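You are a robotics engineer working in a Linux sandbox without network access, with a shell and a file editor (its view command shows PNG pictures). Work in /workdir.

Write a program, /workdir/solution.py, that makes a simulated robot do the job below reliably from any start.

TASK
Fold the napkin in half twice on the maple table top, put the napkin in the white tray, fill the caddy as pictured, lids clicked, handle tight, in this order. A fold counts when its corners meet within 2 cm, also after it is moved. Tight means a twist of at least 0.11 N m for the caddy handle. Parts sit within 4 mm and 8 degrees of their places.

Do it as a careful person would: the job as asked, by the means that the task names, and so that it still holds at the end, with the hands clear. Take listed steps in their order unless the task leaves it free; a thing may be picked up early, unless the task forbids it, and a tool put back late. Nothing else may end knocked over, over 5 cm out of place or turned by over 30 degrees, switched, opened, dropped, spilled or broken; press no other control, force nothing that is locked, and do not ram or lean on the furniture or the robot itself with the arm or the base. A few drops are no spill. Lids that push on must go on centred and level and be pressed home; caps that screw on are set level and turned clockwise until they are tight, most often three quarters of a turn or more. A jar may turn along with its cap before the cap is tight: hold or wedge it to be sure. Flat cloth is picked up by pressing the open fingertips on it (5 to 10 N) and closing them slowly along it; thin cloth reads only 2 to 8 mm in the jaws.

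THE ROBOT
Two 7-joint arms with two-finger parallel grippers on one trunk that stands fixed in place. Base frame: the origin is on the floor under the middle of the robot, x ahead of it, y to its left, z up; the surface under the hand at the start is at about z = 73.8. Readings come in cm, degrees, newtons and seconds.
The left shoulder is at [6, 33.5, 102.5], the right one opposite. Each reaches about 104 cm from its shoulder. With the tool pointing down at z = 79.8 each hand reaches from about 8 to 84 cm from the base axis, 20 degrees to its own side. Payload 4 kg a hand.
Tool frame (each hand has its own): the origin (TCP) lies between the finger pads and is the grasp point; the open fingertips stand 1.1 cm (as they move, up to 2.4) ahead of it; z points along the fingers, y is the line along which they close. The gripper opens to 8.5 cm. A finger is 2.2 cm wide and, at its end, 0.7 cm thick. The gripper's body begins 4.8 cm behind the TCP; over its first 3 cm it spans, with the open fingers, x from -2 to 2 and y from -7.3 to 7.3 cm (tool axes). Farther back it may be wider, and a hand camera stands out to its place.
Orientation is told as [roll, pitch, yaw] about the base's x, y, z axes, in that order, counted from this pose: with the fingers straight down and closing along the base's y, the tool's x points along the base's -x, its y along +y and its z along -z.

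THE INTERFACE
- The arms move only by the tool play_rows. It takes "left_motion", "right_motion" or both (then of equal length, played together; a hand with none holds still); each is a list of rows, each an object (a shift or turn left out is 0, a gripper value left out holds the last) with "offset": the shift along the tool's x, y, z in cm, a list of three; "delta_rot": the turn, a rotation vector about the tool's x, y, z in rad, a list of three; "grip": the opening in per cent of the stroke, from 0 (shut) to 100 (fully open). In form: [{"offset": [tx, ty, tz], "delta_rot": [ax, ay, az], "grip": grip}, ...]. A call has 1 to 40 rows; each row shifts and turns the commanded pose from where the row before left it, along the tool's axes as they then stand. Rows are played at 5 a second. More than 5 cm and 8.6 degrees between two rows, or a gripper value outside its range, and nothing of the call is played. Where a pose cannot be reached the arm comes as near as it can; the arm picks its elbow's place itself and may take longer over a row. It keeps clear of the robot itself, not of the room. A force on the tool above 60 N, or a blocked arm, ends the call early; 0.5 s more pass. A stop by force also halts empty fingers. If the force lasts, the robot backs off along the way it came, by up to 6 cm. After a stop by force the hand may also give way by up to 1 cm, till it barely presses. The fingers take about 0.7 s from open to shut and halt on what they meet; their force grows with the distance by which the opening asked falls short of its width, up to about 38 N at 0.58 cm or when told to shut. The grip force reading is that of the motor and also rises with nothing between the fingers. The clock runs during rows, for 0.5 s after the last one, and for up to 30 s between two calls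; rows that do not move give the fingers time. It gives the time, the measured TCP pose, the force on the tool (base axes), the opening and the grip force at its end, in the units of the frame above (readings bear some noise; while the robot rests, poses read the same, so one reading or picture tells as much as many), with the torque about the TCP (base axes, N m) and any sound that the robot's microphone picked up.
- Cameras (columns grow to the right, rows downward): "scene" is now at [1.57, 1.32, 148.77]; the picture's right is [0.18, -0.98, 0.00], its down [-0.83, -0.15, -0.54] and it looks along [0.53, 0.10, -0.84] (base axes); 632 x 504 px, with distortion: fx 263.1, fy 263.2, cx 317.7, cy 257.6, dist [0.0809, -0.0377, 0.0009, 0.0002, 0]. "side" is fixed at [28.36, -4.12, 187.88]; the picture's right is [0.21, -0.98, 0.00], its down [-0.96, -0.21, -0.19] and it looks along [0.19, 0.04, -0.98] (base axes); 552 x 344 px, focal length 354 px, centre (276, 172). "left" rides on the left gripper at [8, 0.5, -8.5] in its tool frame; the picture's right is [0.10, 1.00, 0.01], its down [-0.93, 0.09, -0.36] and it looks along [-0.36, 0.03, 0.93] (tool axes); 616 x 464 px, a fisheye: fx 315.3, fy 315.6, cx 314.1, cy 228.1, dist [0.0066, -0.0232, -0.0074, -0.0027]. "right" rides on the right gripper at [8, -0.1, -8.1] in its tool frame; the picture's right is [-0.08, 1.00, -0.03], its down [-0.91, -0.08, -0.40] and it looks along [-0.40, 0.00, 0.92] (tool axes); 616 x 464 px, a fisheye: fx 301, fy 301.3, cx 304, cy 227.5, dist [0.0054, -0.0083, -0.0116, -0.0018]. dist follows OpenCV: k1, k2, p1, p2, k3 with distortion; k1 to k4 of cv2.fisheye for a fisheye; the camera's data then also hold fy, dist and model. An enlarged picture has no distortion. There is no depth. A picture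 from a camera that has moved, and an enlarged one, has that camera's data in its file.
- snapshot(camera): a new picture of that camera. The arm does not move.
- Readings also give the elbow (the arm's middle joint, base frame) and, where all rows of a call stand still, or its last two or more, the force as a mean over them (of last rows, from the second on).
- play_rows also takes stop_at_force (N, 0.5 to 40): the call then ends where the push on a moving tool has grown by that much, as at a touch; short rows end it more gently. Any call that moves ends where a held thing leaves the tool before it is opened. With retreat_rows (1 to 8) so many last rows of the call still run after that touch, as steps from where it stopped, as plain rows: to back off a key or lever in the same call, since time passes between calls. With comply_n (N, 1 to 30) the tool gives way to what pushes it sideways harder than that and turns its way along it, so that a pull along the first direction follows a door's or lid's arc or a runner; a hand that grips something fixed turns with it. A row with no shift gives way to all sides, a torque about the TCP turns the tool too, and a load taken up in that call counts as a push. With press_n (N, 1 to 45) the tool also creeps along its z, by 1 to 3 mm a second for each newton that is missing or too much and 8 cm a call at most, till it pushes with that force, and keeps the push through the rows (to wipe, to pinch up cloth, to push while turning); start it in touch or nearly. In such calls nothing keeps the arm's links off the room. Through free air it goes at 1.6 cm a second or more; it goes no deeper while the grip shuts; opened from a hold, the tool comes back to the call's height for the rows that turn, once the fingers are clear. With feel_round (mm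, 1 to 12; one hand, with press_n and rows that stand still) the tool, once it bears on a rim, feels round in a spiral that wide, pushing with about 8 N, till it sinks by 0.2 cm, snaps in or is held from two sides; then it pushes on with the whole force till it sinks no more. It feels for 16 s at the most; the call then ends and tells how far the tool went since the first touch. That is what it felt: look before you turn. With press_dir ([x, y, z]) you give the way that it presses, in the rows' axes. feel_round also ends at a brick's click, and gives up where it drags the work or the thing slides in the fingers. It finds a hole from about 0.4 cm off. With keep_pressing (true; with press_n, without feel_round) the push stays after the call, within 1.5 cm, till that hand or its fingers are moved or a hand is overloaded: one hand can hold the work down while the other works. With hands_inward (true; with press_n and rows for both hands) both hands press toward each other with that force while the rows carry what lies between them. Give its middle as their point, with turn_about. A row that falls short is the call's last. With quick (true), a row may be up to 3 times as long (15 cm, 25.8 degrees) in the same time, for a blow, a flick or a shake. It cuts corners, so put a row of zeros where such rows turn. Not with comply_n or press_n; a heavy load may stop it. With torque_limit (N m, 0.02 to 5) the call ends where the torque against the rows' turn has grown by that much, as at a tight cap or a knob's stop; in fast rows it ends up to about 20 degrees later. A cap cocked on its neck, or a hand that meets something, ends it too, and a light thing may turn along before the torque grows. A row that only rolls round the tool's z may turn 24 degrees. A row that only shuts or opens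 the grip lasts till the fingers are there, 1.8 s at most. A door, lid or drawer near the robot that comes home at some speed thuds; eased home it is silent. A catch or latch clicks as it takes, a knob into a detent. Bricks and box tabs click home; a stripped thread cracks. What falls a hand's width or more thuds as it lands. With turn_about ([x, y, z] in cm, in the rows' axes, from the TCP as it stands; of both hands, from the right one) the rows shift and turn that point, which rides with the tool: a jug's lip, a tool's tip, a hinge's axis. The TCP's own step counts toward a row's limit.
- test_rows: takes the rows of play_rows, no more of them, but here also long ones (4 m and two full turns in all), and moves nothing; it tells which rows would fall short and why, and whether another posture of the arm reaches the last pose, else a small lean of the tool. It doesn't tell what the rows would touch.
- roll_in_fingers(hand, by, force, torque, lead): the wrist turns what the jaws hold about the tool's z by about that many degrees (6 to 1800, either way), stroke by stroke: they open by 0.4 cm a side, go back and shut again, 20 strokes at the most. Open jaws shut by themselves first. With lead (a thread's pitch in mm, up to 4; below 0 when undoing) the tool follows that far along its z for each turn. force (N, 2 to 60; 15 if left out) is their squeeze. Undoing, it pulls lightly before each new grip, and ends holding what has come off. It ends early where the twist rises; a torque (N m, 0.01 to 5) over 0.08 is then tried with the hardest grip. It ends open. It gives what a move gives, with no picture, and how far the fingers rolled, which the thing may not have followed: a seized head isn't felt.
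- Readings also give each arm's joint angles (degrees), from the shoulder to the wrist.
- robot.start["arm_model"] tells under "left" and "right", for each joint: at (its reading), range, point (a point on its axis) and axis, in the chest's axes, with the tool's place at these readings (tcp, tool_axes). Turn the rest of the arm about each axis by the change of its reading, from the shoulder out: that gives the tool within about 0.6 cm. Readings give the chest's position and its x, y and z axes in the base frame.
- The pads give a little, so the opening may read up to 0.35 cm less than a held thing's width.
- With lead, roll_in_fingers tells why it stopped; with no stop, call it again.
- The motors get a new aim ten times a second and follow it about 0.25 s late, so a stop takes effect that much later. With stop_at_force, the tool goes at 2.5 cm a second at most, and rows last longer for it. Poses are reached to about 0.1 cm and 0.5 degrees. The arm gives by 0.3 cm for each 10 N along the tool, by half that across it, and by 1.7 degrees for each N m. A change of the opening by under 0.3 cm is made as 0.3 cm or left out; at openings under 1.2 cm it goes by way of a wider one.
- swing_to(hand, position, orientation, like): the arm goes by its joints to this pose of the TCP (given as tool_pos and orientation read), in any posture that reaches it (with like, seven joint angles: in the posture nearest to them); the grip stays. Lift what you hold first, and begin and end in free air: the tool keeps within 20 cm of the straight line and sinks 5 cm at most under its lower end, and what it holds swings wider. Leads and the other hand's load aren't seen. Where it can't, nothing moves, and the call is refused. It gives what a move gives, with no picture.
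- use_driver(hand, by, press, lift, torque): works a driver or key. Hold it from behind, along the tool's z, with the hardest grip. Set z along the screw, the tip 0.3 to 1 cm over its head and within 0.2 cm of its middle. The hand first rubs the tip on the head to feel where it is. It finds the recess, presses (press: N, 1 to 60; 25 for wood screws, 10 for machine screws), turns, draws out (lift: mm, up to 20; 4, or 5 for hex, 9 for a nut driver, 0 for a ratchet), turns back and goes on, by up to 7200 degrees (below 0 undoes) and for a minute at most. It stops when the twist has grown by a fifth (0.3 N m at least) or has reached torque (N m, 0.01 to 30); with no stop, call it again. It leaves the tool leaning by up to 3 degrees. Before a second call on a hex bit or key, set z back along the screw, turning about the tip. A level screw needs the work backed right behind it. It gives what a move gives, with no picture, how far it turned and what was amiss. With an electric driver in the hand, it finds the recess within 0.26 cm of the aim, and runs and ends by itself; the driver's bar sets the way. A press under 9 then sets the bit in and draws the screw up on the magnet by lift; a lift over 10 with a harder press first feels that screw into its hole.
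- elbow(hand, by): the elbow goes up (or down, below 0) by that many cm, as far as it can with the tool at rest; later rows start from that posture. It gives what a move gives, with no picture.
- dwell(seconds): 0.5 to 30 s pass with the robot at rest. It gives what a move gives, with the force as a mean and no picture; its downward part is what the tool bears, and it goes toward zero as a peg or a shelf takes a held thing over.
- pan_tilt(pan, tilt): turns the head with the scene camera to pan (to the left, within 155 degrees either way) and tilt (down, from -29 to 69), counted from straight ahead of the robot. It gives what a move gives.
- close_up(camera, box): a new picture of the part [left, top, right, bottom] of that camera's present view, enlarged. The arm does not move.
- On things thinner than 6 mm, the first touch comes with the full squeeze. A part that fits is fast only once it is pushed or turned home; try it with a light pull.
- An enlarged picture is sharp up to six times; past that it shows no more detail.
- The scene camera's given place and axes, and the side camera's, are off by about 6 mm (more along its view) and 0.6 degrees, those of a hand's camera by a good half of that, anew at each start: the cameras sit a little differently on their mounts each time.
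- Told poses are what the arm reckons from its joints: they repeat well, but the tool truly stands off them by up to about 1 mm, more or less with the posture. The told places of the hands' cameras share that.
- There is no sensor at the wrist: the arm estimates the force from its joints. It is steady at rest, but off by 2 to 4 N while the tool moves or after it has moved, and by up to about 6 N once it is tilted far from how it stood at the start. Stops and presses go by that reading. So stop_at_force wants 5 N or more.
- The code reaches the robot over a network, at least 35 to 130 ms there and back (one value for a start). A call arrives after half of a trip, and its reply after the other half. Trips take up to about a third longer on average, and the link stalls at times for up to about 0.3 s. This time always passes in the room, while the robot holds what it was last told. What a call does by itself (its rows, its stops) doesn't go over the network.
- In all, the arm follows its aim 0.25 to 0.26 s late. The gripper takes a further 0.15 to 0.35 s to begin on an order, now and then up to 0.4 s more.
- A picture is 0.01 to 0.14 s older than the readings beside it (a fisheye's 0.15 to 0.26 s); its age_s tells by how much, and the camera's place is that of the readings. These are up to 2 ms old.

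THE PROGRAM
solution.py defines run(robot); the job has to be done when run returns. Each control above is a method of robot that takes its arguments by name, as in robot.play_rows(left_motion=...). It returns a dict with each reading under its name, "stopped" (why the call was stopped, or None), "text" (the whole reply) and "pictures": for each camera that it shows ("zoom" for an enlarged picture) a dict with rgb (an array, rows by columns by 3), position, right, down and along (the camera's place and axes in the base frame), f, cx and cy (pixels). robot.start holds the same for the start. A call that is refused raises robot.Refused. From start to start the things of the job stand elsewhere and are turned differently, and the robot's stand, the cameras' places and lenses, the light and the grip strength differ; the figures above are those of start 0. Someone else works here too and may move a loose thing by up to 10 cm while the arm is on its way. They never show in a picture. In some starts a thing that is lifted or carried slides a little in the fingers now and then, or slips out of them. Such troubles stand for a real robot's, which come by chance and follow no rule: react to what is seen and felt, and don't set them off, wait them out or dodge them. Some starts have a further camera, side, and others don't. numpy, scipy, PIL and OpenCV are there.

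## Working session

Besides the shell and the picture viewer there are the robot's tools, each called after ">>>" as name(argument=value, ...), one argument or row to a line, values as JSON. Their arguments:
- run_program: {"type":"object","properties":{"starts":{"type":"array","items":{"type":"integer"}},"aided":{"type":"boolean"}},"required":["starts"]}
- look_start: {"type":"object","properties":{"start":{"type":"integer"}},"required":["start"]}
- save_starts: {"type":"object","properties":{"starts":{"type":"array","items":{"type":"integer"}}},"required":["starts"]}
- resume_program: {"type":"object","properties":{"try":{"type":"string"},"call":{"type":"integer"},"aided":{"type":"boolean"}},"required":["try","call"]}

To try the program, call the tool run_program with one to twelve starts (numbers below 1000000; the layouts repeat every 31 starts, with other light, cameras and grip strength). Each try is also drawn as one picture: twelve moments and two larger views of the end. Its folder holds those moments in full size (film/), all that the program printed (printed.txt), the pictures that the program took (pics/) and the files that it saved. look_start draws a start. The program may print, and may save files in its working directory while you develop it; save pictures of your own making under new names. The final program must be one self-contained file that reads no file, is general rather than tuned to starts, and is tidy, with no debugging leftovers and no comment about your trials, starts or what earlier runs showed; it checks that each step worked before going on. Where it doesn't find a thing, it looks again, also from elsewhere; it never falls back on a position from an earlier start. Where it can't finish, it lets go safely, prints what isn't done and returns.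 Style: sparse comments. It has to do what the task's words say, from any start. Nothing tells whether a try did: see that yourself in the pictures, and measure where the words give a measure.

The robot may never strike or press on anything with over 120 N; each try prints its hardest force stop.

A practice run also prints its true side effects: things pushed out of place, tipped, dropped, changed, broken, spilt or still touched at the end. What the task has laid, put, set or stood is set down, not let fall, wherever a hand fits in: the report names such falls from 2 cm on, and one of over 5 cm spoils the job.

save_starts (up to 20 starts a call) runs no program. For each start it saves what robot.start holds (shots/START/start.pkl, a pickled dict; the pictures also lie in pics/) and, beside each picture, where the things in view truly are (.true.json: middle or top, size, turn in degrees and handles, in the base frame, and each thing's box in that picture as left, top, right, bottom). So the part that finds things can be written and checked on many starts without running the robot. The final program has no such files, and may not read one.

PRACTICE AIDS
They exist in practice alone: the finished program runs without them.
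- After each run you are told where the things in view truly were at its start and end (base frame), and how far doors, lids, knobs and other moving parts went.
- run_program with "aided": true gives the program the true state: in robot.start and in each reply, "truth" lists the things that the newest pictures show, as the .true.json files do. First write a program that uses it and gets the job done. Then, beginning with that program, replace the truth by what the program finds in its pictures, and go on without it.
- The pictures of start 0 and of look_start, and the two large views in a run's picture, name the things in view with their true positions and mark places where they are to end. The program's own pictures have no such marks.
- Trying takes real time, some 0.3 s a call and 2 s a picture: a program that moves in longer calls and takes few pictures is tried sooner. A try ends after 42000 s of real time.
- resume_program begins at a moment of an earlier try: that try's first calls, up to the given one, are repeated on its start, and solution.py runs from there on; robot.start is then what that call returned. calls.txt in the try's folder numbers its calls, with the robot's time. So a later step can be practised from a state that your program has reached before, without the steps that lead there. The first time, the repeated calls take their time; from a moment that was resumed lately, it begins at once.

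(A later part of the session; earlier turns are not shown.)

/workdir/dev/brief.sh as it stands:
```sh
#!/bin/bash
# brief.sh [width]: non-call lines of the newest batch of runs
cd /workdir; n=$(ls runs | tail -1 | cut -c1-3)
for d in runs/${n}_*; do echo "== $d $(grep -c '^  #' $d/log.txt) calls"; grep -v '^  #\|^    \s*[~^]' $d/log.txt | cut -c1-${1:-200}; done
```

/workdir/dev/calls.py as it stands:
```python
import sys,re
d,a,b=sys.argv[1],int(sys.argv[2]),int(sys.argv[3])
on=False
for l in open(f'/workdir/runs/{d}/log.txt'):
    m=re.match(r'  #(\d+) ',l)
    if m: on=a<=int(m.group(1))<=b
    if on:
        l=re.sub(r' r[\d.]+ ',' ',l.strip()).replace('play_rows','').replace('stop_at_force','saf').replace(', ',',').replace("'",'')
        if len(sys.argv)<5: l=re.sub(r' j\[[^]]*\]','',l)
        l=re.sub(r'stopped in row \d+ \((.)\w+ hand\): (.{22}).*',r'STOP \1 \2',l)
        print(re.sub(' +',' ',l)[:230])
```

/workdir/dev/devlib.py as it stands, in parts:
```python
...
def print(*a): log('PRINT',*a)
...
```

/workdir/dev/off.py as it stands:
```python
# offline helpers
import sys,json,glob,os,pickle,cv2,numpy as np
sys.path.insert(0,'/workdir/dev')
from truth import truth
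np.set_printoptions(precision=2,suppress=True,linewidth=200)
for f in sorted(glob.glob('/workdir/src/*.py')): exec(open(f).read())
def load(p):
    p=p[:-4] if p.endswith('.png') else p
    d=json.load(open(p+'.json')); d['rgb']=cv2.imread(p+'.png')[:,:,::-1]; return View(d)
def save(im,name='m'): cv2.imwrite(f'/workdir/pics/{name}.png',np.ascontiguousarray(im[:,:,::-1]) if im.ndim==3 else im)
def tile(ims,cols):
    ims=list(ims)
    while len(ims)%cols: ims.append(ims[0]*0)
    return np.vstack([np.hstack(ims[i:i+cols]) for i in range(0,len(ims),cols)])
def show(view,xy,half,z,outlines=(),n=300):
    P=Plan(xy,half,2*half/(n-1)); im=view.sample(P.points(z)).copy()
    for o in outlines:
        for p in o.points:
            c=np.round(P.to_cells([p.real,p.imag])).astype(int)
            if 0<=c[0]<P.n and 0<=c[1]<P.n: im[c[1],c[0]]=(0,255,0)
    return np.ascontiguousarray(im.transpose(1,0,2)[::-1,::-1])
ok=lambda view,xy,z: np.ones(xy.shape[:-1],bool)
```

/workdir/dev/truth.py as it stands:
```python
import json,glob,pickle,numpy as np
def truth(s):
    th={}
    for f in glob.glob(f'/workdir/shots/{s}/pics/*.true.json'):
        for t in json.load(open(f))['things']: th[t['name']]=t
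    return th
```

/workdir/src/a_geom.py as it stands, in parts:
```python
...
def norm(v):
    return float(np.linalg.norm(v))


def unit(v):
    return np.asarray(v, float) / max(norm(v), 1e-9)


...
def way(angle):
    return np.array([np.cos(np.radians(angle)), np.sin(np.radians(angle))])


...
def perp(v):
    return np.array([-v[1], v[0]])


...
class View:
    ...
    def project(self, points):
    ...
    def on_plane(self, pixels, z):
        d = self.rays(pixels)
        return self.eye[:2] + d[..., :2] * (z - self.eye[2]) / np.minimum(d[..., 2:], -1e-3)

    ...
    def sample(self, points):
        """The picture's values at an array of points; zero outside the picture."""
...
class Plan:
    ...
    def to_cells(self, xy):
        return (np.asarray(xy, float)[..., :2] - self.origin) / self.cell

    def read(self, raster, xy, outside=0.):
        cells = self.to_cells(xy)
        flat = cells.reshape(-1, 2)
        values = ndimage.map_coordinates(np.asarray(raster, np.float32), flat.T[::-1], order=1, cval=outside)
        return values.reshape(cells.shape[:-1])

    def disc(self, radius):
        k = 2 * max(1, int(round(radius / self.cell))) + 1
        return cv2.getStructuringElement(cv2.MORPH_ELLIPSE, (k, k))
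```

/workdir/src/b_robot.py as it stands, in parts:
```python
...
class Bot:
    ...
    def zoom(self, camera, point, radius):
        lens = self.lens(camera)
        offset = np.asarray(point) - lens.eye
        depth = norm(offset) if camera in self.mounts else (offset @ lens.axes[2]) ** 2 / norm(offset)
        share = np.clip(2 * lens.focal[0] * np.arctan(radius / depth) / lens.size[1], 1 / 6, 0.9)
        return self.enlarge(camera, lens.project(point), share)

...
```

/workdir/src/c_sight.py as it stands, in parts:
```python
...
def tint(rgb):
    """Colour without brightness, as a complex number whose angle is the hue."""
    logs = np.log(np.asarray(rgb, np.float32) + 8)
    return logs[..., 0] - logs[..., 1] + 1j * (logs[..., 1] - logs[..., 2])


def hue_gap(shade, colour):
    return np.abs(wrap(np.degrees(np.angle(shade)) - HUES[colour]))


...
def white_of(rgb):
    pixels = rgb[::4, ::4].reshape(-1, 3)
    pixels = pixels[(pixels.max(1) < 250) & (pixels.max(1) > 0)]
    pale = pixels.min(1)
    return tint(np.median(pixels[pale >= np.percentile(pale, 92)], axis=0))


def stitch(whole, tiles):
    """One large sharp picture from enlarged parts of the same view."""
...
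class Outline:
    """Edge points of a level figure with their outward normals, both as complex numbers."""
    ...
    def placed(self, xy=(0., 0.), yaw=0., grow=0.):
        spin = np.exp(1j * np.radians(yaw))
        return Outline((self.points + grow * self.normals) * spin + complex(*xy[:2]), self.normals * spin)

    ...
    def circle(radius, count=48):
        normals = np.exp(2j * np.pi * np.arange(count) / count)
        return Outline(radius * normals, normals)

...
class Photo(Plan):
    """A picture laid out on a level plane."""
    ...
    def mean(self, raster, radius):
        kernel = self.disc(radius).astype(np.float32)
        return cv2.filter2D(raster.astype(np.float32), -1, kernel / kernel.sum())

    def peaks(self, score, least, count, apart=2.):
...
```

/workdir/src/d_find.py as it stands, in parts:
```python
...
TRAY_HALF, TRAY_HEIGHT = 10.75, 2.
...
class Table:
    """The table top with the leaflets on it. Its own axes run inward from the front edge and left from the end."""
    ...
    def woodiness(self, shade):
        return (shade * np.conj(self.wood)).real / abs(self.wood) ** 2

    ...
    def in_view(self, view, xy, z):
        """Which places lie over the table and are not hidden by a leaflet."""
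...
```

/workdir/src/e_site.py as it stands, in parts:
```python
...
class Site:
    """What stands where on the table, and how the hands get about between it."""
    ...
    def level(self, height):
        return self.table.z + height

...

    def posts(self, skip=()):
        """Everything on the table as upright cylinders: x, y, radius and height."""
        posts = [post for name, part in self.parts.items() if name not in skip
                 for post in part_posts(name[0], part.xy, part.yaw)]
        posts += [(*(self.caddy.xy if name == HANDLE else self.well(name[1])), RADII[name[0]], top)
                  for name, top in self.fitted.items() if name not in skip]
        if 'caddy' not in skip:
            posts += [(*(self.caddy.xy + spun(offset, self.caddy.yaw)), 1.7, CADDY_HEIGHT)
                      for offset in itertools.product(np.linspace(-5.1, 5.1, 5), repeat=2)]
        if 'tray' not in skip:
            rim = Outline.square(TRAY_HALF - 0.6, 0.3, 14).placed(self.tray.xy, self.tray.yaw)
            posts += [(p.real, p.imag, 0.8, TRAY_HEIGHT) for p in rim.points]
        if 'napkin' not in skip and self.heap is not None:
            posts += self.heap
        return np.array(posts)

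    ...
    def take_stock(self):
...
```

>>> resume_program(
  try="031_start25",
  call=144,
  aided=true,
)

```text
start 25: the program ran to its end; ended at 429 s after 124 calls; force stops 0; side effects: none; picture: runs/032_start25/film.png
truly, at the start (base frame, cm): napkin middle [69.4, 0.8, 76.4], its own corners [[61.2, 11.2, 76.5], [64.7, 2.5, 74.4], [81.5, -6.9, 74.4], [66.6, 1.4, 74.6]], 24% lying open; maple table top top [74.7, 38.1, 74.3], turned -88.0 degrees; tray top [57.7, 28.6, 74.7], turned -103.0 degrees; sprinkle caddy middle [69.8, -22.6, 76.1], turned -88.0 degrees; pink sprinkle shaker middle [58.1, -33.7, 77.3], turned 103.0 degrees; blue sprinkle shaker middle [74.8, -35.1, 77.3], turned -36.0 degrees; yellow sprinkle shaker middle [56.5, -19.1, 77.3], turned 103.0 degrees; purple sprinkle shaker middle [63.5, -42.0, 77.3], turned -84.0 degrees; pink shaker lid middle [54.5, -39.3, 75.0], turned 60.0 degrees; blue shaker lid middle [49.3, -6.8, 75.0], turned 97.0 degrees; yellow shaker lid middle [46.8, -27.5, 75.0], turned 123.0 degrees; purple shaker lid middle [46.4, -13.9, 75.0], turned 161.0 degrees; caddy handle middle [88.5, -41.1, 75.7], turned -16.0 degrees; white tray middle [57.7, 28.6, 75.3], turned -103.0 degrees; white pack middle [56.5, 47.1, 75.3], turned -110.0 degrees
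truly, at the end (base frame, cm): napkin middle [69.4, 0.8, 76.4], its own corners [[61.2, 11.2, 76.5], [64.7, 2.5, 74.4], [81.5, -6.9, 74.4], [66.6, 1.4, 74.6]], 24% lying open; maple table top top [74.7, 38.1, 74.3], turned -88.0 degrees; tray top [57.7, 28.6, 74.7], turned -103.0 degrees; sprinkle caddy middle [69.8, -22.5, 76.1], turned -87.0 degrees; pink sprinkle shaker middle [66.2, -19.3, 78.1], turned 64.0 degrees; blue sprinkle shaker middle [66.6, -26.1, 78.1], turned 4.0 degrees; yellow sprinkle shaker middle [73.1, -18.9, 78.1], turned 120.0 degrees; purple sprinkle shaker middle [73.3, -25.8, 78.1], turned -112.0 degrees; pink shaker lid middle [66.2, -19.3, 81.1], turned 20.0 degrees; blue shaker lid middle [66.6, -26.1, 81.1], turned 107.0 degrees; yellow shaker lid middle [73.1, -18.9, 81.1], turned 153.0 degrees; purple shaker lid middle [73.3, -25.8, 81.1], turned 91.0 degrees; caddy handle middle [69.8, -22.5, 81.3], turned 46.0 degrees; pink pack middle [52.1, 58.1, 75.3], turned -86.0 degrees; white pack middle [56.5, 47.1, 75.3], turned -110.0 degrees; pink pretzel box left front ear middle [49.0, 71.9, 74.4], turned to -0.0 degrees (shut 90.0, open 0.0)
truly, parts that move: pink pretzel box left front ear turns from 90 (shut) to 0 (open) degrees: -0 at the start, -0 to -0 on the way, -0 at the end
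```

```bash
cd /workdir && dev/brief.sh; python3 dev/calls.py 032_start25 145 160;  python3 dev/calls.py 032_start25 205 218
```

```text
== runs/032_start25 124 calls
slid ('shaker', 'yellow') (array([ 0.02, -0.  ]), 0.84)
slid ('shaker', 'purple') (array([ 0.03, -0.09]), 0.86)
slid ('shaker', 'pink') (array([-0.03, -0.02]), 0.86)
slid ('shaker', 'blue') (array([ 0.03, -0.  ]), 0.81)
slid ('lid', 'yellow') (array([ 0.04, -0.04]), 0.6)
shaker off well [-0.09  0.04]
press 22 [-2.6 -1.3 19.1] 0.0 [ 0.18 -0.07  0.02] 0
press 34 [-6.5 -2.9 32.9] 0.0 [ 0.25 -0.06 -0.13] 1
slid ('lid', 'purple') (array([-0.02, -0.06]), 0.71)
shaker off well [-0.04 -0.08]
press 22 [-3.8  0.4 20.1] 0.0 [ 0.15  0.1  -0.09] 2
slid ('lid', 'pink') (array([-0.03, -0.  ]), 0.73)
shaker off well [ 0. -0.]
press 22 [-4.9  0.3 18.3] 0.0 [-0.01  0.08 -0.09] 3
slid ('lid', 'blue') (array([ 0.02, -0.03]), 0.63)
shaker off well [0.08 0.02]
press 22 [-4.4  2.4 18.4] 0.0 [ 0.09 -0.01 -0.1 ] 4
#145 t257.6 R [56.44,-19.15,86.55] [0.3,0.1,-160.0] F[-1.7,-1.4,0.3] g5.24
#146 snapshot {camera: right} t
#147 t258.5 R [56.58,-19.13,84.05] [0.1,-0.2,-160.0] F[0.1,-0.4,1.7] g5.24
#148 {saf: 8} t261.1 R [56.44,-19.19,79.53] [-0.3,0.0,-160.0] F[-1.0,-0.9,0.9] g5.24
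#149 t262.9 R [56.45,-19.19,79.56] [-0.3,0.0,-160.1] F[-0.7,-0.7,1.1] g3.56
#150 snapshot {camera: right} t
#151 t265.6 R [70.7,-20.97,93.9] [-0.2,-0.1,-140.1] F[-1.6,-0.1,0.3] g3.56
#152 snapshot {camera: right} t
slid (shaker,yellow) (array([ 0.02,-0. ]),0.84)
#153 t266.7 R [72.89,-19.02,93.94] [-0.1,0.0,-140.1] F[-0.9,0.7,2.2] g3.56
#154 t268.4 R [72.87,-18.83,83.28] [-0.2,0.1,-140.0] F[-1.5,0.1,0.5] g3.56
#155 {saf: 6} t271.7 R [72.85,-18.97,80.36] [-0.2,0.1,-140.1] F[0.3,0.3,1.9] g3.56 STOP r the force on the tool 
#156 t272.8 R [72.86,-18.97,80.35] [-0.5,-0.3,-140.1] F[0.1,0.2,2.2] g4.73
#157 t274.0 R [72.79,-19.01,86.31] [-0.4,-0.1,-140.1] F[0.3,0.4,0.0] g4.73
#158 t277.0 R [63.56,-42.06,86.51] [-0.4,0.0,-179.8] F[-1.4,0.3,3.4] g5.24
#159 snapshot {camera: right} t
#160 t277.9 R [63.48,-42.01,84.22] [0.2,0.1,-179.8] F[0.7,1.8,0.8] g5.24
#205 t341.8 R [72.91,-18.92,90.37] [-0.3,0.1,-140.4] F[0.4,0.1,-0.3] g3.87
#206 t343.2 R [72.96,-18.85,85.26] [-0.2,0.3,-140.3] F[-0.7,-0.7,0.9] g3.87
#207 {saf: 8} t345.8 R [72.93,-18.89,83.01] [-0.1,0.4,-140.3] F[-2.5,-0.7,7.1] g3.87
#208 t347.4 R [72.91,-18.89,83.0] [-0.2,0.2,-140.4] F[-1.0,-0.7,0.8] g4.95
#209 t348.3 R [72.84,-18.88,85.08] [-0.2,0.3,-140.4] F[-1.2,0.5,1.0] g4.95
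#210 t349.9 R [72.85,-18.89,85.07] [-0.2,0.3,-140.0] F[-1.0,0.1,1.2] g0.0
#211 t350.6 R [73.04,-18.97,84.68] [-0.2,0.3,-140.0] F[0.2,-0.1,0.7] g0.0
#212 {press_n: 22,press_dir: [-0.005235963831419579,0.003490603566237813,0.9999801999887292]} t352.0 R [73.18,-18.98,84.3] [0.1,0.6,-140.0] F[-2.6,-1.3,19.1] g0.0
press 22 [-2.6 -1.3 19.1] 0.0 [ 0.18 -0.07 0.02] 0
#213 {press_n: 34,press_dir: [-0.005235963831419579,0.003490603566237813,0.9999801999887292]} t353.4 R [73.25,-18.97,84.15] [0.4,0.7,-140.0] F[-6.5,-2.9,32.9] g0.0
press 34 [-6.5 -2.9 32.9] 0.0 [ 0.25 -0.06 -0.13] 1
#214 t354.7 R [72.89,-18.85,87.82] [-0.5,-0.3,-140.0] F[-1.2,1.0,1.4] g0.0
#215 t358.2 R [46.28,-13.88,83.71] [0.0,0.1,-150.1] F[0.1,0.1,-1.0] g5.19
#216 snapshot {camera: right} t
#217 t359.1 R [46.36,-13.91,81.25] [0.0,0.1,-150.1] F[-0.4,-0.2,0.6] g5.19
#218 {saf: 8} t361.9 R [46.34,-13.86,76.77] [-0.3,-0.3,-150.1] F[-2.0,-0.6,0.5] g5.19
```

View /workdir/runs/032_start25/film.png

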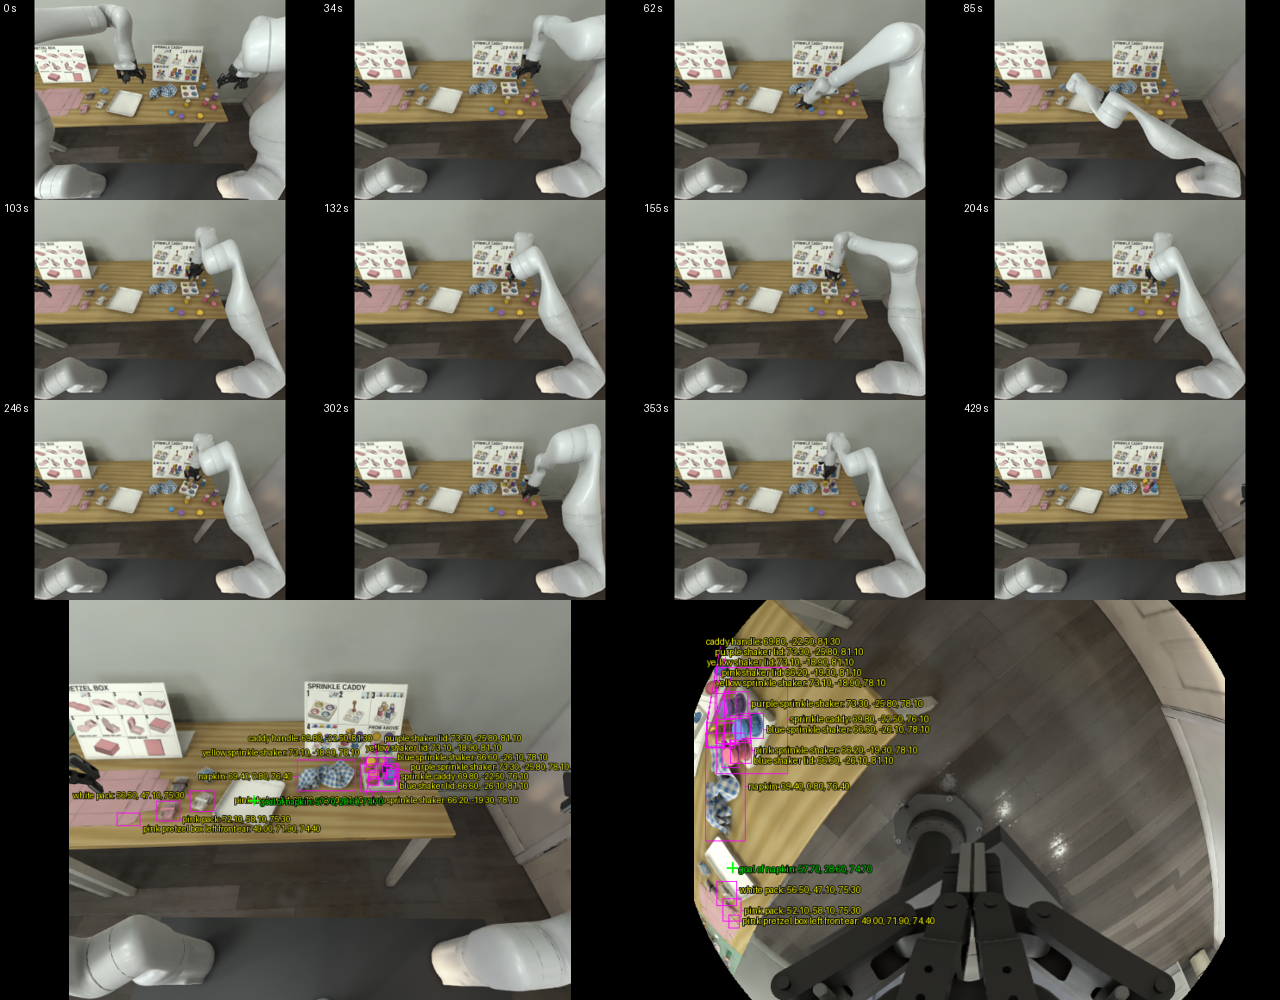

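```bash
cd /workdir
cat dev/p3.py | head -30; ls runs/027_start2/pics | head -30; ls runs/012_start0/pics runs/007_start0/pics | head -80; ls runs/031_start25/pics | head -20
```

```text
exec(open('/workdir/dev/off.py').read())
import time
for s in (2,19,22,23,25,29):
    T=pickle.load(open(f'runs/027_start{s}/truth.pkl','rb')); t=T['maple table top']; tz=t['top'][2]
    v=stitch(load(f'runs/027_start{s}/pics/004_scene'),[load(f'runs/027_start{s}/pics/{i:03d}_zoom') for i in range(5,11)])
    v.white=white_of(v.rgb); t0=time.time()
    tb=Table(v,tz); a=wrap(t['yaw']+90,180); cor=np.array(t['top'][:2])-way(a)*33.75-way(a+90)*83.05
    c=find_caddy(v,tb.spot(28,22),20,tz+2.4,tb.in_view); off=c.xy-T['sprinkle caddy']['centre'][:2]
    print(s,np.round(tb.wood,2),'yaw %.1f'%(tb.yaw-a),'corner',tb.local(cor+off),'boards',[(tb.local(x).round(),round(y-tb.yaw)) for x,y in tb.boards],'t %.1f'%(time.time()-t0))
    h=find_handle(v,c.xy,38,tz+1.4,tb.in_view); th=T['caddy handle']
    print('   handle',h and (h.xy-off-th['centre'][:2],round(wrap(h.yaw-th['yaw']))),DEBUG[-1])
000_left.json
000_left.png
000_right.json
000_right.png
000_scene.json
000_scene.png
000_side.json
000_side.png
004_scene.json
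004_scene.png
005_zoom.json
005_zoom.png
006_zoom.json
006_zoom.png
007_zoom.json
007_zoom.png
008_zoom.json
008_zoom.png
009_zoom.json
009_zoom.png
010_zoom.json
010_zoom.png
012_right.json
012_right.png
015_right.json
015_right.png
017_right.json
017_right.png
020_right.json
020_right.png
runs/007_start0/pics:
024_scene.json
024_scene.png
026_zoom.json
026_zoom.png
030_zoom.json
030_zoom.png
900.png

runs/012_start0/pics:
035_scene.json
035_scene.png
041_zoom.json
041_zoom.png
045_left.json
045_left.png
046_right.json
046_right.png
049_zoom.json
049_zoom.png
050_left.json
050_left.png
051_right.json
051_right.png
000_left.json
000_left.png
000_right.json
000_right.png
000_scene.json
000_scene.png
000_side.json
000_side.png
004_scene.json
004_scene.png
005_zoom.json
005_zoom.png
006_zoom.json
006_zoom.png
007_zoom.json
007_zoom.png
008_zoom.json
008_zoom.png
009_zoom.json
009_zoom.png
```

```bash
cd /workdir && cat > dev/n1.py <<'E'
exec(open('/workdir/dev/off.py').read())
ims=[]
for s in (2,19,22,23,25,29):
    T=pickle.load(open(f'runs/027_start{s}/truth.pkl','rb')); t=T['maple table top']; tz=t['top'][2]
    v=stitch(load(f'runs/027_start{s}/pics/004_scene'),[load(f'runs/027_start{s}/pics/{i:03d}_zoom') for i in range(5,11)])
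    n=T['napkin']; c=np.array(n['own_corners'])
    ims.append(show(v,n['centre'][:2],21,tz,[Outline.circle(0.3+0.2*i).placed(v.on_plane(v.project(p),tz)) for i,p in enumerate(c)],520))
save(tile(ims,3))
E
python3 dev/n1.py
```

```text
(no output)
```

View /workdir/pics/m.png

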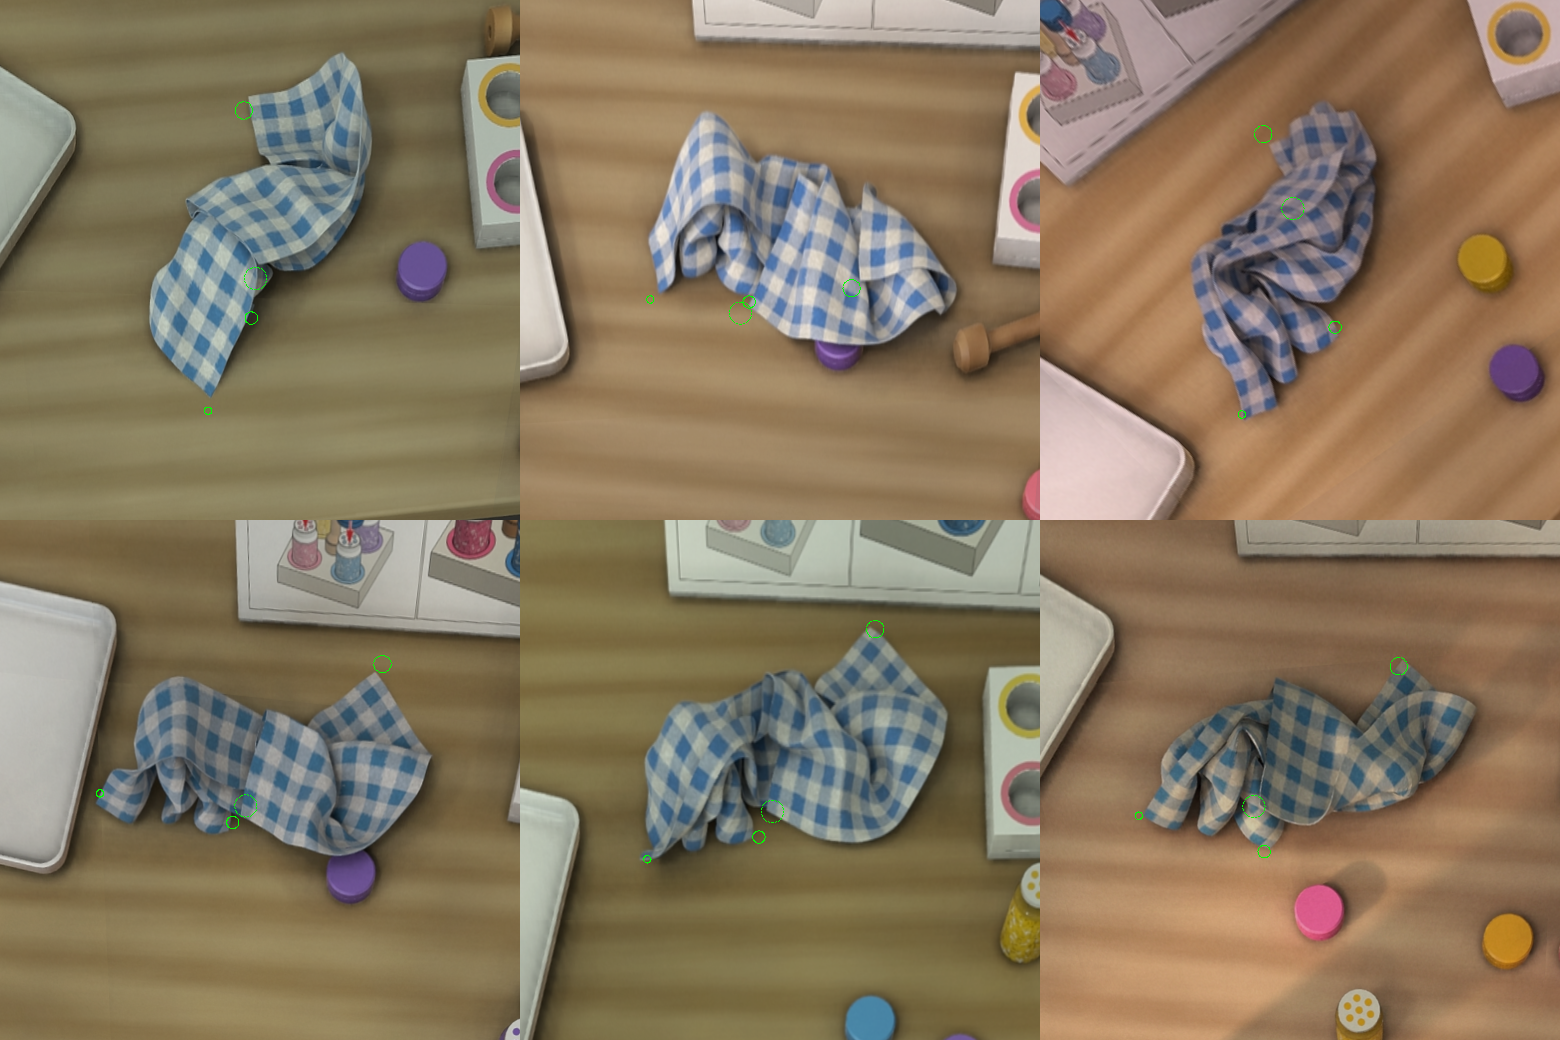

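```bash
cd /workdir
cat > src/h_cloth.py <<'E'


NAPKIN, CHECKS = 32., 22
CHECK = NAPKIN / CHECKS

Corner = collections.namedtuple('Corner', 'xy yaw score plain runs')


def standard(values):
    values = values - values.mean(-1, keepdims=True)
    return values / (np.linalg.norm(values, axis=-1, keepdims=True) + 1e-9)


class Cloth(Photo):
    """The checked napkin as a picture shows it."""

    def __init__(self, site, view, middle, half):
        table = site.table
        super().__init__(view, middle, half, site.level(0.2), 0.15)
        self.blue = -self.tint.real - self.tint.imag
        open_top = table.in_view(view, self.xy, table.z) & ~self.covered(view, table.z, site.posts(['napkin', 'tray']))
        open_top &= self.rgb.max(2) > 25
        checks = open_top & (self.blue > 0.2) & (hue_gap(self.tint, 'blue') < 35)
        checks = self.reshaped(self.reshaped(checks, cv2.MORPH_OPEN, 0.15), cv2.MORPH_CLOSE, 1.1)
        near = ndimage.distance_transform_edt(~self.largest(checks)) * self.cell
        bare = ~self.covered(view, table.z, site.posts(['napkin'])) & ~site.in_tray(self.xy, 0.)
        pale = table.woodiness(self.tint) < 0.5
        self.mask = self.largest(self.reshaped(open_top & pale & (near <= 1.9 * bare), cv2.MORPH_OPEN, 0.3))
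        self.spots = self.xy[self.mask]
        self.area = len(self.spots) * self.cell ** 2

    def reshaped(self, mask, operation, radius):
        return cv2.morphologyEx(mask.astype(np.uint8), operation, self.disc(radius)) > 0

    @staticmethod
    def largest(mask):
        labels, count = ndimage.label(mask)
        return labels == 1 + np.argmax(np.bincount(labels.ravel(), minlength=2)[1:])

    def covered(self, view, z, posts):
        """The cells that these posts hide."""
        mask = np.zeros((self.n, self.n), np.uint8)
        for *xy, radius, top in posts:
            ends = self.to_cells([xy, view.eye[:2] + (xy - view.eye[:2]) * (view.eye[2] - z) / (view.eye[2] - z - top)])
            cv2.line(mask, *np.round(ends).astype(int).tolist(), 1, int(2 * radius / self.cell) + 2)
        return mask > 0

    def pick(self, raster, places):
        cells = (places - complex(*self.origin)) / self.cell + (0.5 + 0.5j)
        return raster[cells.imag.astype(int).clip(0, self.n - 1), cells.real.astype(int).clip(0, self.n - 1)]

    def corners(self):
        """The napkin's own corners that lie flat and free. Their edges run along yaw and yaw + 90 degrees."""
        steps = (np.arange(9) // 3 + np.resize([0.15, 0.5, 0.85], 9)) * CHECK
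        patch = np.add.outer(steps, 1j * steps).ravel()
        patch = patch[np.abs(patch) < 3.1 * CHECK]
        around = np.r_[steps - 0.5j, 1j * steps - 0.5]
        first, second = ((-1) ** (part(patch) // CHECK) for part in (np.real, np.imag))
        patterns = standard(np.array([first + second, first - second]))
        share = self.mean(self.mask, 2.5)
        rim = self.reshaped(self.mask, cv2.MORPH_DILATE, 0.7) & (share > 0.14) & (share < 0.33)
        places, yaws = self.xy[rim] @ [1, 1j], np.arange(0, 360, 4)
        scores = np.zeros((self.n, self.n))
        kinds = np.zeros((self.n, self.n), int)
        trials = []
        for spin in np.exp(1j * np.radians(yaws)):
            inner, outer = (np.add.outer(places, offsets * spin) for offsets in (patch, around))
            shape = self.pick(self.mask, inner).mean(1) ** 2 * (1 - self.pick(self.mask, outer).mean(1))
            trials += list(np.abs(patterns @ standard(self.pick(self.blue, inner)).T) * shape)
        scores[rim], kinds[rim] = np.max(trials, 0), np.argmax(trials, 0)
        found = []
        for xy, cell, score in self.peaks(scores, 0.5, 4, 3.):
            yaw = yaws[kinds[cell] // 2]
            found.append(Corner(xy, yaw, score, kinds[cell] % 2 == 0, (self.run(xy, yaw, 1), self.run(xy, yaw + 90, -1))))
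        return found

    def run(self, xy, yaw, side):
        """Points a centimetre apart along an edge, as far as it stays smooth; the cloth lies on the given side."""
        line, ahead = [xy, xy + way(yaw), xy + 2 * way(yaw)], way(yaw)
        offsets = np.linspace(-0.9, 0.9, 13)
        while len(line) <= NAPKIN:
            inward = side * perp(ahead)
            filled = self.read(self.mask, line[-1] + ahead + np.outer(offsets, inward))
            if filled[:3].mean() > 0.3 or filled[-3:].mean() < 0.7:
                break
            line.append(line[-1] + ahead + inward * 1.95 * (0.5 - filled.mean()))
            ahead = unit(line[-1] - line[max(0, len(line) - 5)])
        return np.array(line)

    def posts(self):
        """The heap as upright cylinders, highest in its middle."""
        depth = (ndimage.distance_transform_edt(self.mask) * self.cell)[::8, ::8]
        keep = (depth > 0.5) & ((depth < 2) | (np.indices(depth.shape) % 2 == 0).all(0))
        return [(*xy, min(d, 2.), min(1 + d, 4.5)) for xy, d in zip(self.xy[::8, ::8][keep], depth[keep])]
E
python3 - <<'E'
p='/workdir/src/e_site.py'; s=open(p).read()
s=s.replace('''    def posts(self, skip=()):''','''    def in_tray(self, xy, margin):
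        return np.abs((xy - self.tray.xy) @ way(self.tray.yaw + np.array([0, 90]))).max(-1) < TRAY_HALF + margin

    def posts(self, skip=()):''')
open(p,'w').write(s)
E
cat > dev/n1.py <<'E'
exec(open('/workdir/dev/off.py').read())
import time
class B: state={'head pan, tilt':[0,0]}
ims=[]
for s in (2,19,22,23,25,29):
    T=pickle.load(open(f'runs/027_start{s}/truth.pkl','rb')); t=T['maple table top']; tz=t['top'][2]
    v=stitch(load(f'runs/027_start{s}/pics/004_scene'),[load(f'runs/027_start{s}/pics/{i:03d}_zoom') for i in range(5,11)])
    v.white=white_of(v.rgb); site=Site(B); site.scene=v; site.table=Table(v,tz); v.wood=site.table.wood; site.take_stock()
    n=T['napkin']; t0=time.time()
    c=Cloth(site,v,n['centre'][:2],40); cs=c.corners()
    print(s,round(c.area),[(round(k.score,2),k.plain,[len(r) for r in k.runs]) for k in cs],len(c.posts()),round(time.time()-t0,1))
    edge=c.xy[c.mask&~ndimage.binary_erosion(c.mask)]@[1,1j]
    ims.append(show(v,n['centre'][:2],19,tz+.2,[Outline(edge,edge)]+[Outline.circle(0.2).placed(p) for k in cs for r in k.runs for p in r],440))
save(tile(ims,3))
E
python3 dev/n1.py
```

```text
2 243 [] 90 0.2
19 280 [(0.54, np.False_, [12, 12])] 101 0.2
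22 221 [] 83 0.2
23 260 [] 95 0.2
25 297 [] 110 0.2
29 228 [(0.52, np.True_, [8, 17])] 93 0.2
```

View /workdir/pics/m.png

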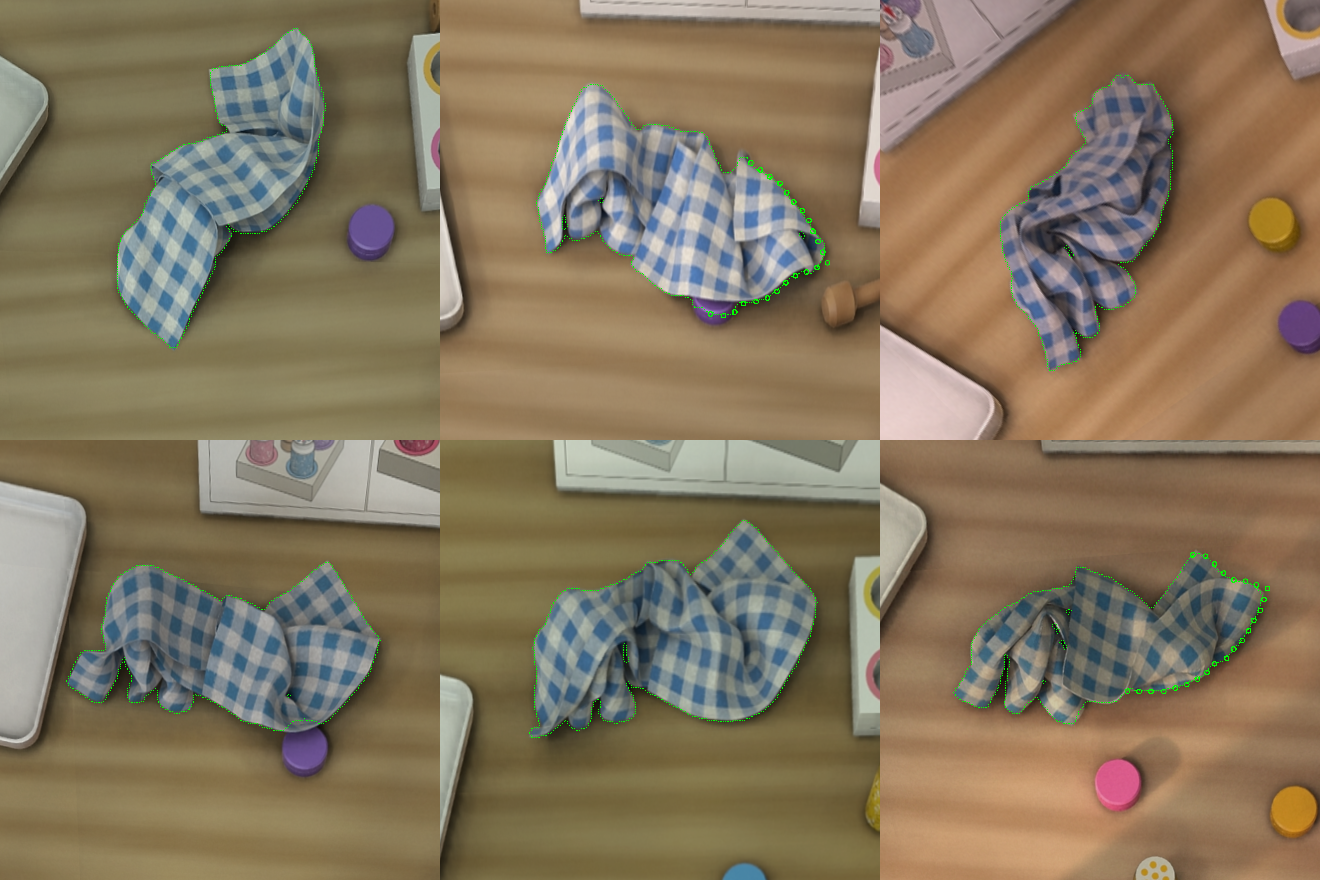

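```bash
cd /workdir && ls runs/013_start0/pics runs/021_start0/pics; grep NAP runs/012_start0/log.txt runs/013_start0/log.txt | cut -c1-220; cat > dev/n2.py <<'E'
exec(open('/workdir/dev/off.py').read())
ims=[]
for s in (2,23,25):
    T=pickle.load(open(f'runs/027_start{s}/truth.pkl','rb')); t=T['maple table top']; tz=t['top'][2]
    v=stitch(load(f'runs/027_start{s}/pics/004_scene'),[load(f'runs/027_start{s}/pics/{i:03d}_zoom') for i in range(5,11)])
    im=show(v,np.array(T['napkin']['own_corners'][2][:2])-[3,0],5,tz+.2,[],401); im[::40,::40]=(0,255,0); ims.append(im)
for f in ['012_start0/pics/041_zoom','012_start0/pics/049_zoom',sorted(glob.glob('runs/013_start0/pics/*zoom.png'))[-1][5:]]:
    v=load('runs/'+f); im=show(v,v.on_plane(v.centre,74),20,74,[],401); im[::50,::5]=(0,255,0); ims.append(im)
save(tile(ims,3))
E
python3 dev/n2.py
```

```text
runs/013_start0/pics:
055_scene.json
055_scene.png
057_left.json
057_left.png
058_right.json
058_right.png
062_left.json
062_left.png
063_right.json
063_right.png
066_zoom.json
066_zoom.png

runs/021_start0/pics:
071_scene.json
071_scene.png
076_zoom.json
076_zoom.png
079_zoom.json
079_zoom.png
082_zoom.json
082_zoom.png
086_zoom.json
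086_zoom.png
089_zoom.json
089_zoom.png
092_zoom.json
092_zoom.png
095_zoom.json
095_zoom.png
098_zoom.json
098_zoom.png
101_zoom.json
101_zoom.png
runs/012_start0/log.txt:NAP  [[64.6, 29.0, 76.9], [49.2, 14.9, 74.0], [70.6, -5.6, 73.8], [51.0, 8.7, 74.0]] open 0.44 top 78.2 {'centre': [63.1, 13.1, 74.6]}
runs/012_start0/log.txt:NAP  [[65.4, 20.7, 109.1], [70.3, 21.6, 81.8], [38.5, 21.4, 82.0], [41.9, 21.1, 108.3]] open 0.17 top 110.7 {'centre': [55.4, 20.0, 96.4]}
runs/012_start0/log.txt:NAP  [[65.2, 20.7, 109.4], [67.0, 21.5, 81.4], [36.0, 19.4, 81.7], [37.0, 21.1, 108.3]] open 0.1 top 110.7 {'centre': [52.5, 19.9, 97.1]}
runs/012_start0/log.txt:NAP  [[65.2, 7.7, 91.6], [66.8, 20.3, 73.8], [35.1, 17.3, 73.8], [37.5, 7.8, 90.4]] open 0.41 top 93.0 {'centre': [52.6, 9.6, 80.8]}
runs/013_start0/log.txt:NAP  [[65.2, 7.7, 91.6], [66.8, 20.3, 73.8], [35.1, 17.3, 73.8], [37.5, 7.8, 90.4]] open 0.41 top 93.0 {'centre': [52.6, 9.6, 80.9]}
runs/013_start0/log.txt:NAP  [[63.3, 17.1, 74.7], [66.5, 20.1, 73.8], [34.9, 17.9, 73.8], [35.7, 14.2, 73.9]] open 0.5 top 76.1 {'centre': [51.8, 11.3, 74.1]}
runs/013_start0/log.txt:NAP  [[64.5, 19.6, 75.3], [66.5, 20.2, 73.8], [34.9, 17.9, 73.8], [35.7, 16.3, 73.9]] open 0.5 top 75.4 {'centre': [51.8, 11.5, 74.0]}
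runs/013_start0/log.txt:NAP  [[64.5, 19.6, 75.3], [66.5, 20.2, 73.8], [34.9, 17.9, 73.8], [35.7, 16.3, 73.9]] open 0.5 top 75.4 {'centre': [51.8, 11.5, 74.0]}
runs/013_start0/log.txt:NAP  [[64.5, 19.6, 75.3], [66.5, 20.2, 73.8], [34.9, 17.9, 73.8], [35.7, 16.3, 73.9]] open 0.5 top 75.4 {'centre': [51.8, 11.5, 74.0]}
```

View /workdir/pics/m.png

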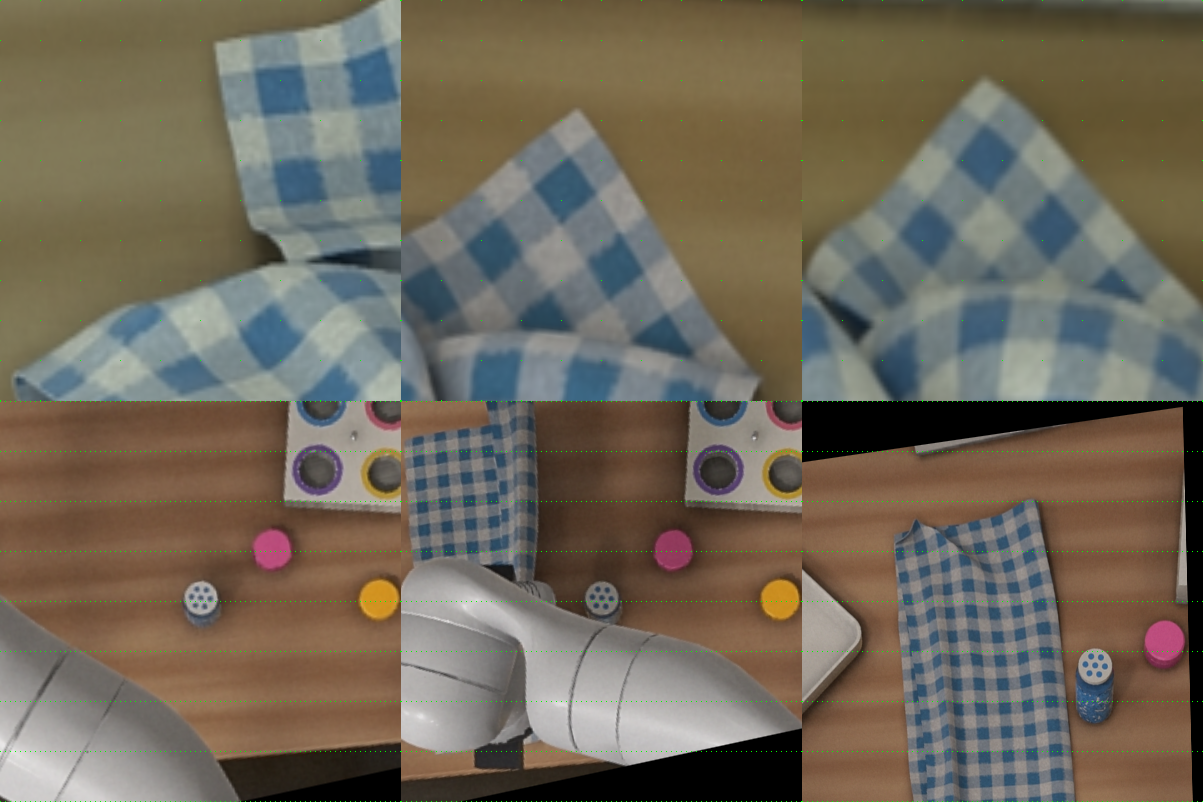

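```bash
cd /workdir && grep NAP runs/007_start0/log.txt runs/006_start0/log.txt| cut -c1-160; ls runs/006_start0/pics | tr '\n' ' '; cat > dev/n2.py <<'E'
exec(open('/workdir/dev/off.py').read())
ims=[]
def aligned(v,xy,z,half=6):
    P=Photo(v,xy,half,z,0.05); b=-P.tint.real-P.tint.imag; m=b>-0.3; b=(b-b[m].mean())*m
    best=max((abs((b*np.exp(2j*np.pi*(P.xy@way(a))/p)).sum())+abs((b*np.exp(2j*np.pi*(P.xy@way(a+90))/p)).sum()),a,p) for a in range(0,90,2) for p in np.arange(2.2,2.7,0.04))
    print(best[1:])
    g=np.linspace(-5,5,401); pts=np.array(xy)+g[None,:,None]*way(best[1])+g[:,None,None]*way(best[1]-90)
    im=v.sample(np.dstack([pts,np.full((401,401),z)])).copy(); im[::40,::4]=(0,255,0); im[::4,::40]=(0,255,0); return im
for f,xy in [('012_start0/pics/049_zoom',(65,19)),('007_start0/pics/030_zoom',(51,15)),('007_start0/pics/030_zoom',(52,8)),('012_start0/pics/051_right',(37,15)),('012_start0/pics/050_left',(65,18))]:
    ims.append(aligned(load('runs/'+f),xy,73.9))
v=stitch(load(f'runs/027_start2/pics/004_scene'),[load(f'runs/027_start2/pics/{i:03d}_zoom') for i in range(5,11)])
T=pickle.load(open(f'runs/027_start2/truth.pkl','rb')); c=np.array(T['napkin']['own_corners'][0])
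ims.append(aligned(v,c[:2]+[4,0],c[2]))
save(tile(ims,3))
E
python3 dev/n2.py
```

```text
runs/007_start0/log.txt:NAP  [[64.5, 29.0, 76.9], [49.2, 14.9, 74.0], [68.1, -5.8, 73.8], [51.0, 8.7, 74.0]] open 0.4 top 78.9 {'centre': [62.5, 13.0, 74.8]}
runs/007_start0/log.txt:NAP  [[64.6, 29.0, 76.9], [49.2, 14.9, 74.0], [70.6, -5.6, 73.8], [51.0, 8.7, 74.0]] open 0.44 top 78.2 {'centre': [63.1, 13.1, 74.6]}
runs/006_start0/log.txt:NAP  [[51.7, 19.1, 73.9], [52.2, 12.8, 74.0], [70.7, -1.1, 73.8], [52.4, 11.7, 75.3]] open 0.29 top 80.1 {'centre': [58.8, 9.7, 75.5]}
runs/006_start0/log.txt:NAP  [[52.5, 18.4, 73.8], [52.2, 12.7, 74.0], [69.4, -3.8, 73.8], [52.5, 11.4, 75.3]] open 0.27 top 79.5 {'centre': [59.0, 9.4, 75.3]}
runs/006_start0/log.txt:NAP  [[52.6, 20.6, 102.2], [54.9, 9.1, 80.4], [56.3, -10.3, 98.1], [54.8, 1.7, 82.1]] open 0.2 top 104.1 {'centre': [56.2, 6.3, 94.7]}
runs/006_start0/log.txt:NAP  [[54.0, 23.9, 102.7], [55.5, 10.2, 83.7], [55.3, -12.0, 98.4], [55.0, 4.3, 85.0]] open 0.12 top 105.0 {'centre': [55.8, 7.4, 97.8]}
runs/006_start0/log.txt:NAP  [[53.4, 28.1, 103.7], [55.2, 10.7, 85.0], [55.4, -11.4, 98.4], [54.6, 6.4, 86.4]] open 0.14 top 105.1 {'centre': [55.4, 8.8, 98.8]}
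000_left.json 000_left.png 000_right.json 000_right.png 000_scene.json 000_scene.png 000_side.json 000_side.png 002_scene.json 002_scene.png 011_zoom.json 011_zoom.png 014_zoom.json 014_zoom.png 016_zoom.json 016_zoom.png 019_zoom.json 019_zoom.png 020_left.json 020_left.png 021_right.json 021_right.png (4, np.float64(2.2800000000000002))
(40, np.float64(2.3200000000000003))
(58, np.float64(2.3200000000000003))
(4, np.float64(2.4400000000000004))
(6, np.float64(2.2800000000000002))
(52, np.float64(2.4400000000000004))
```

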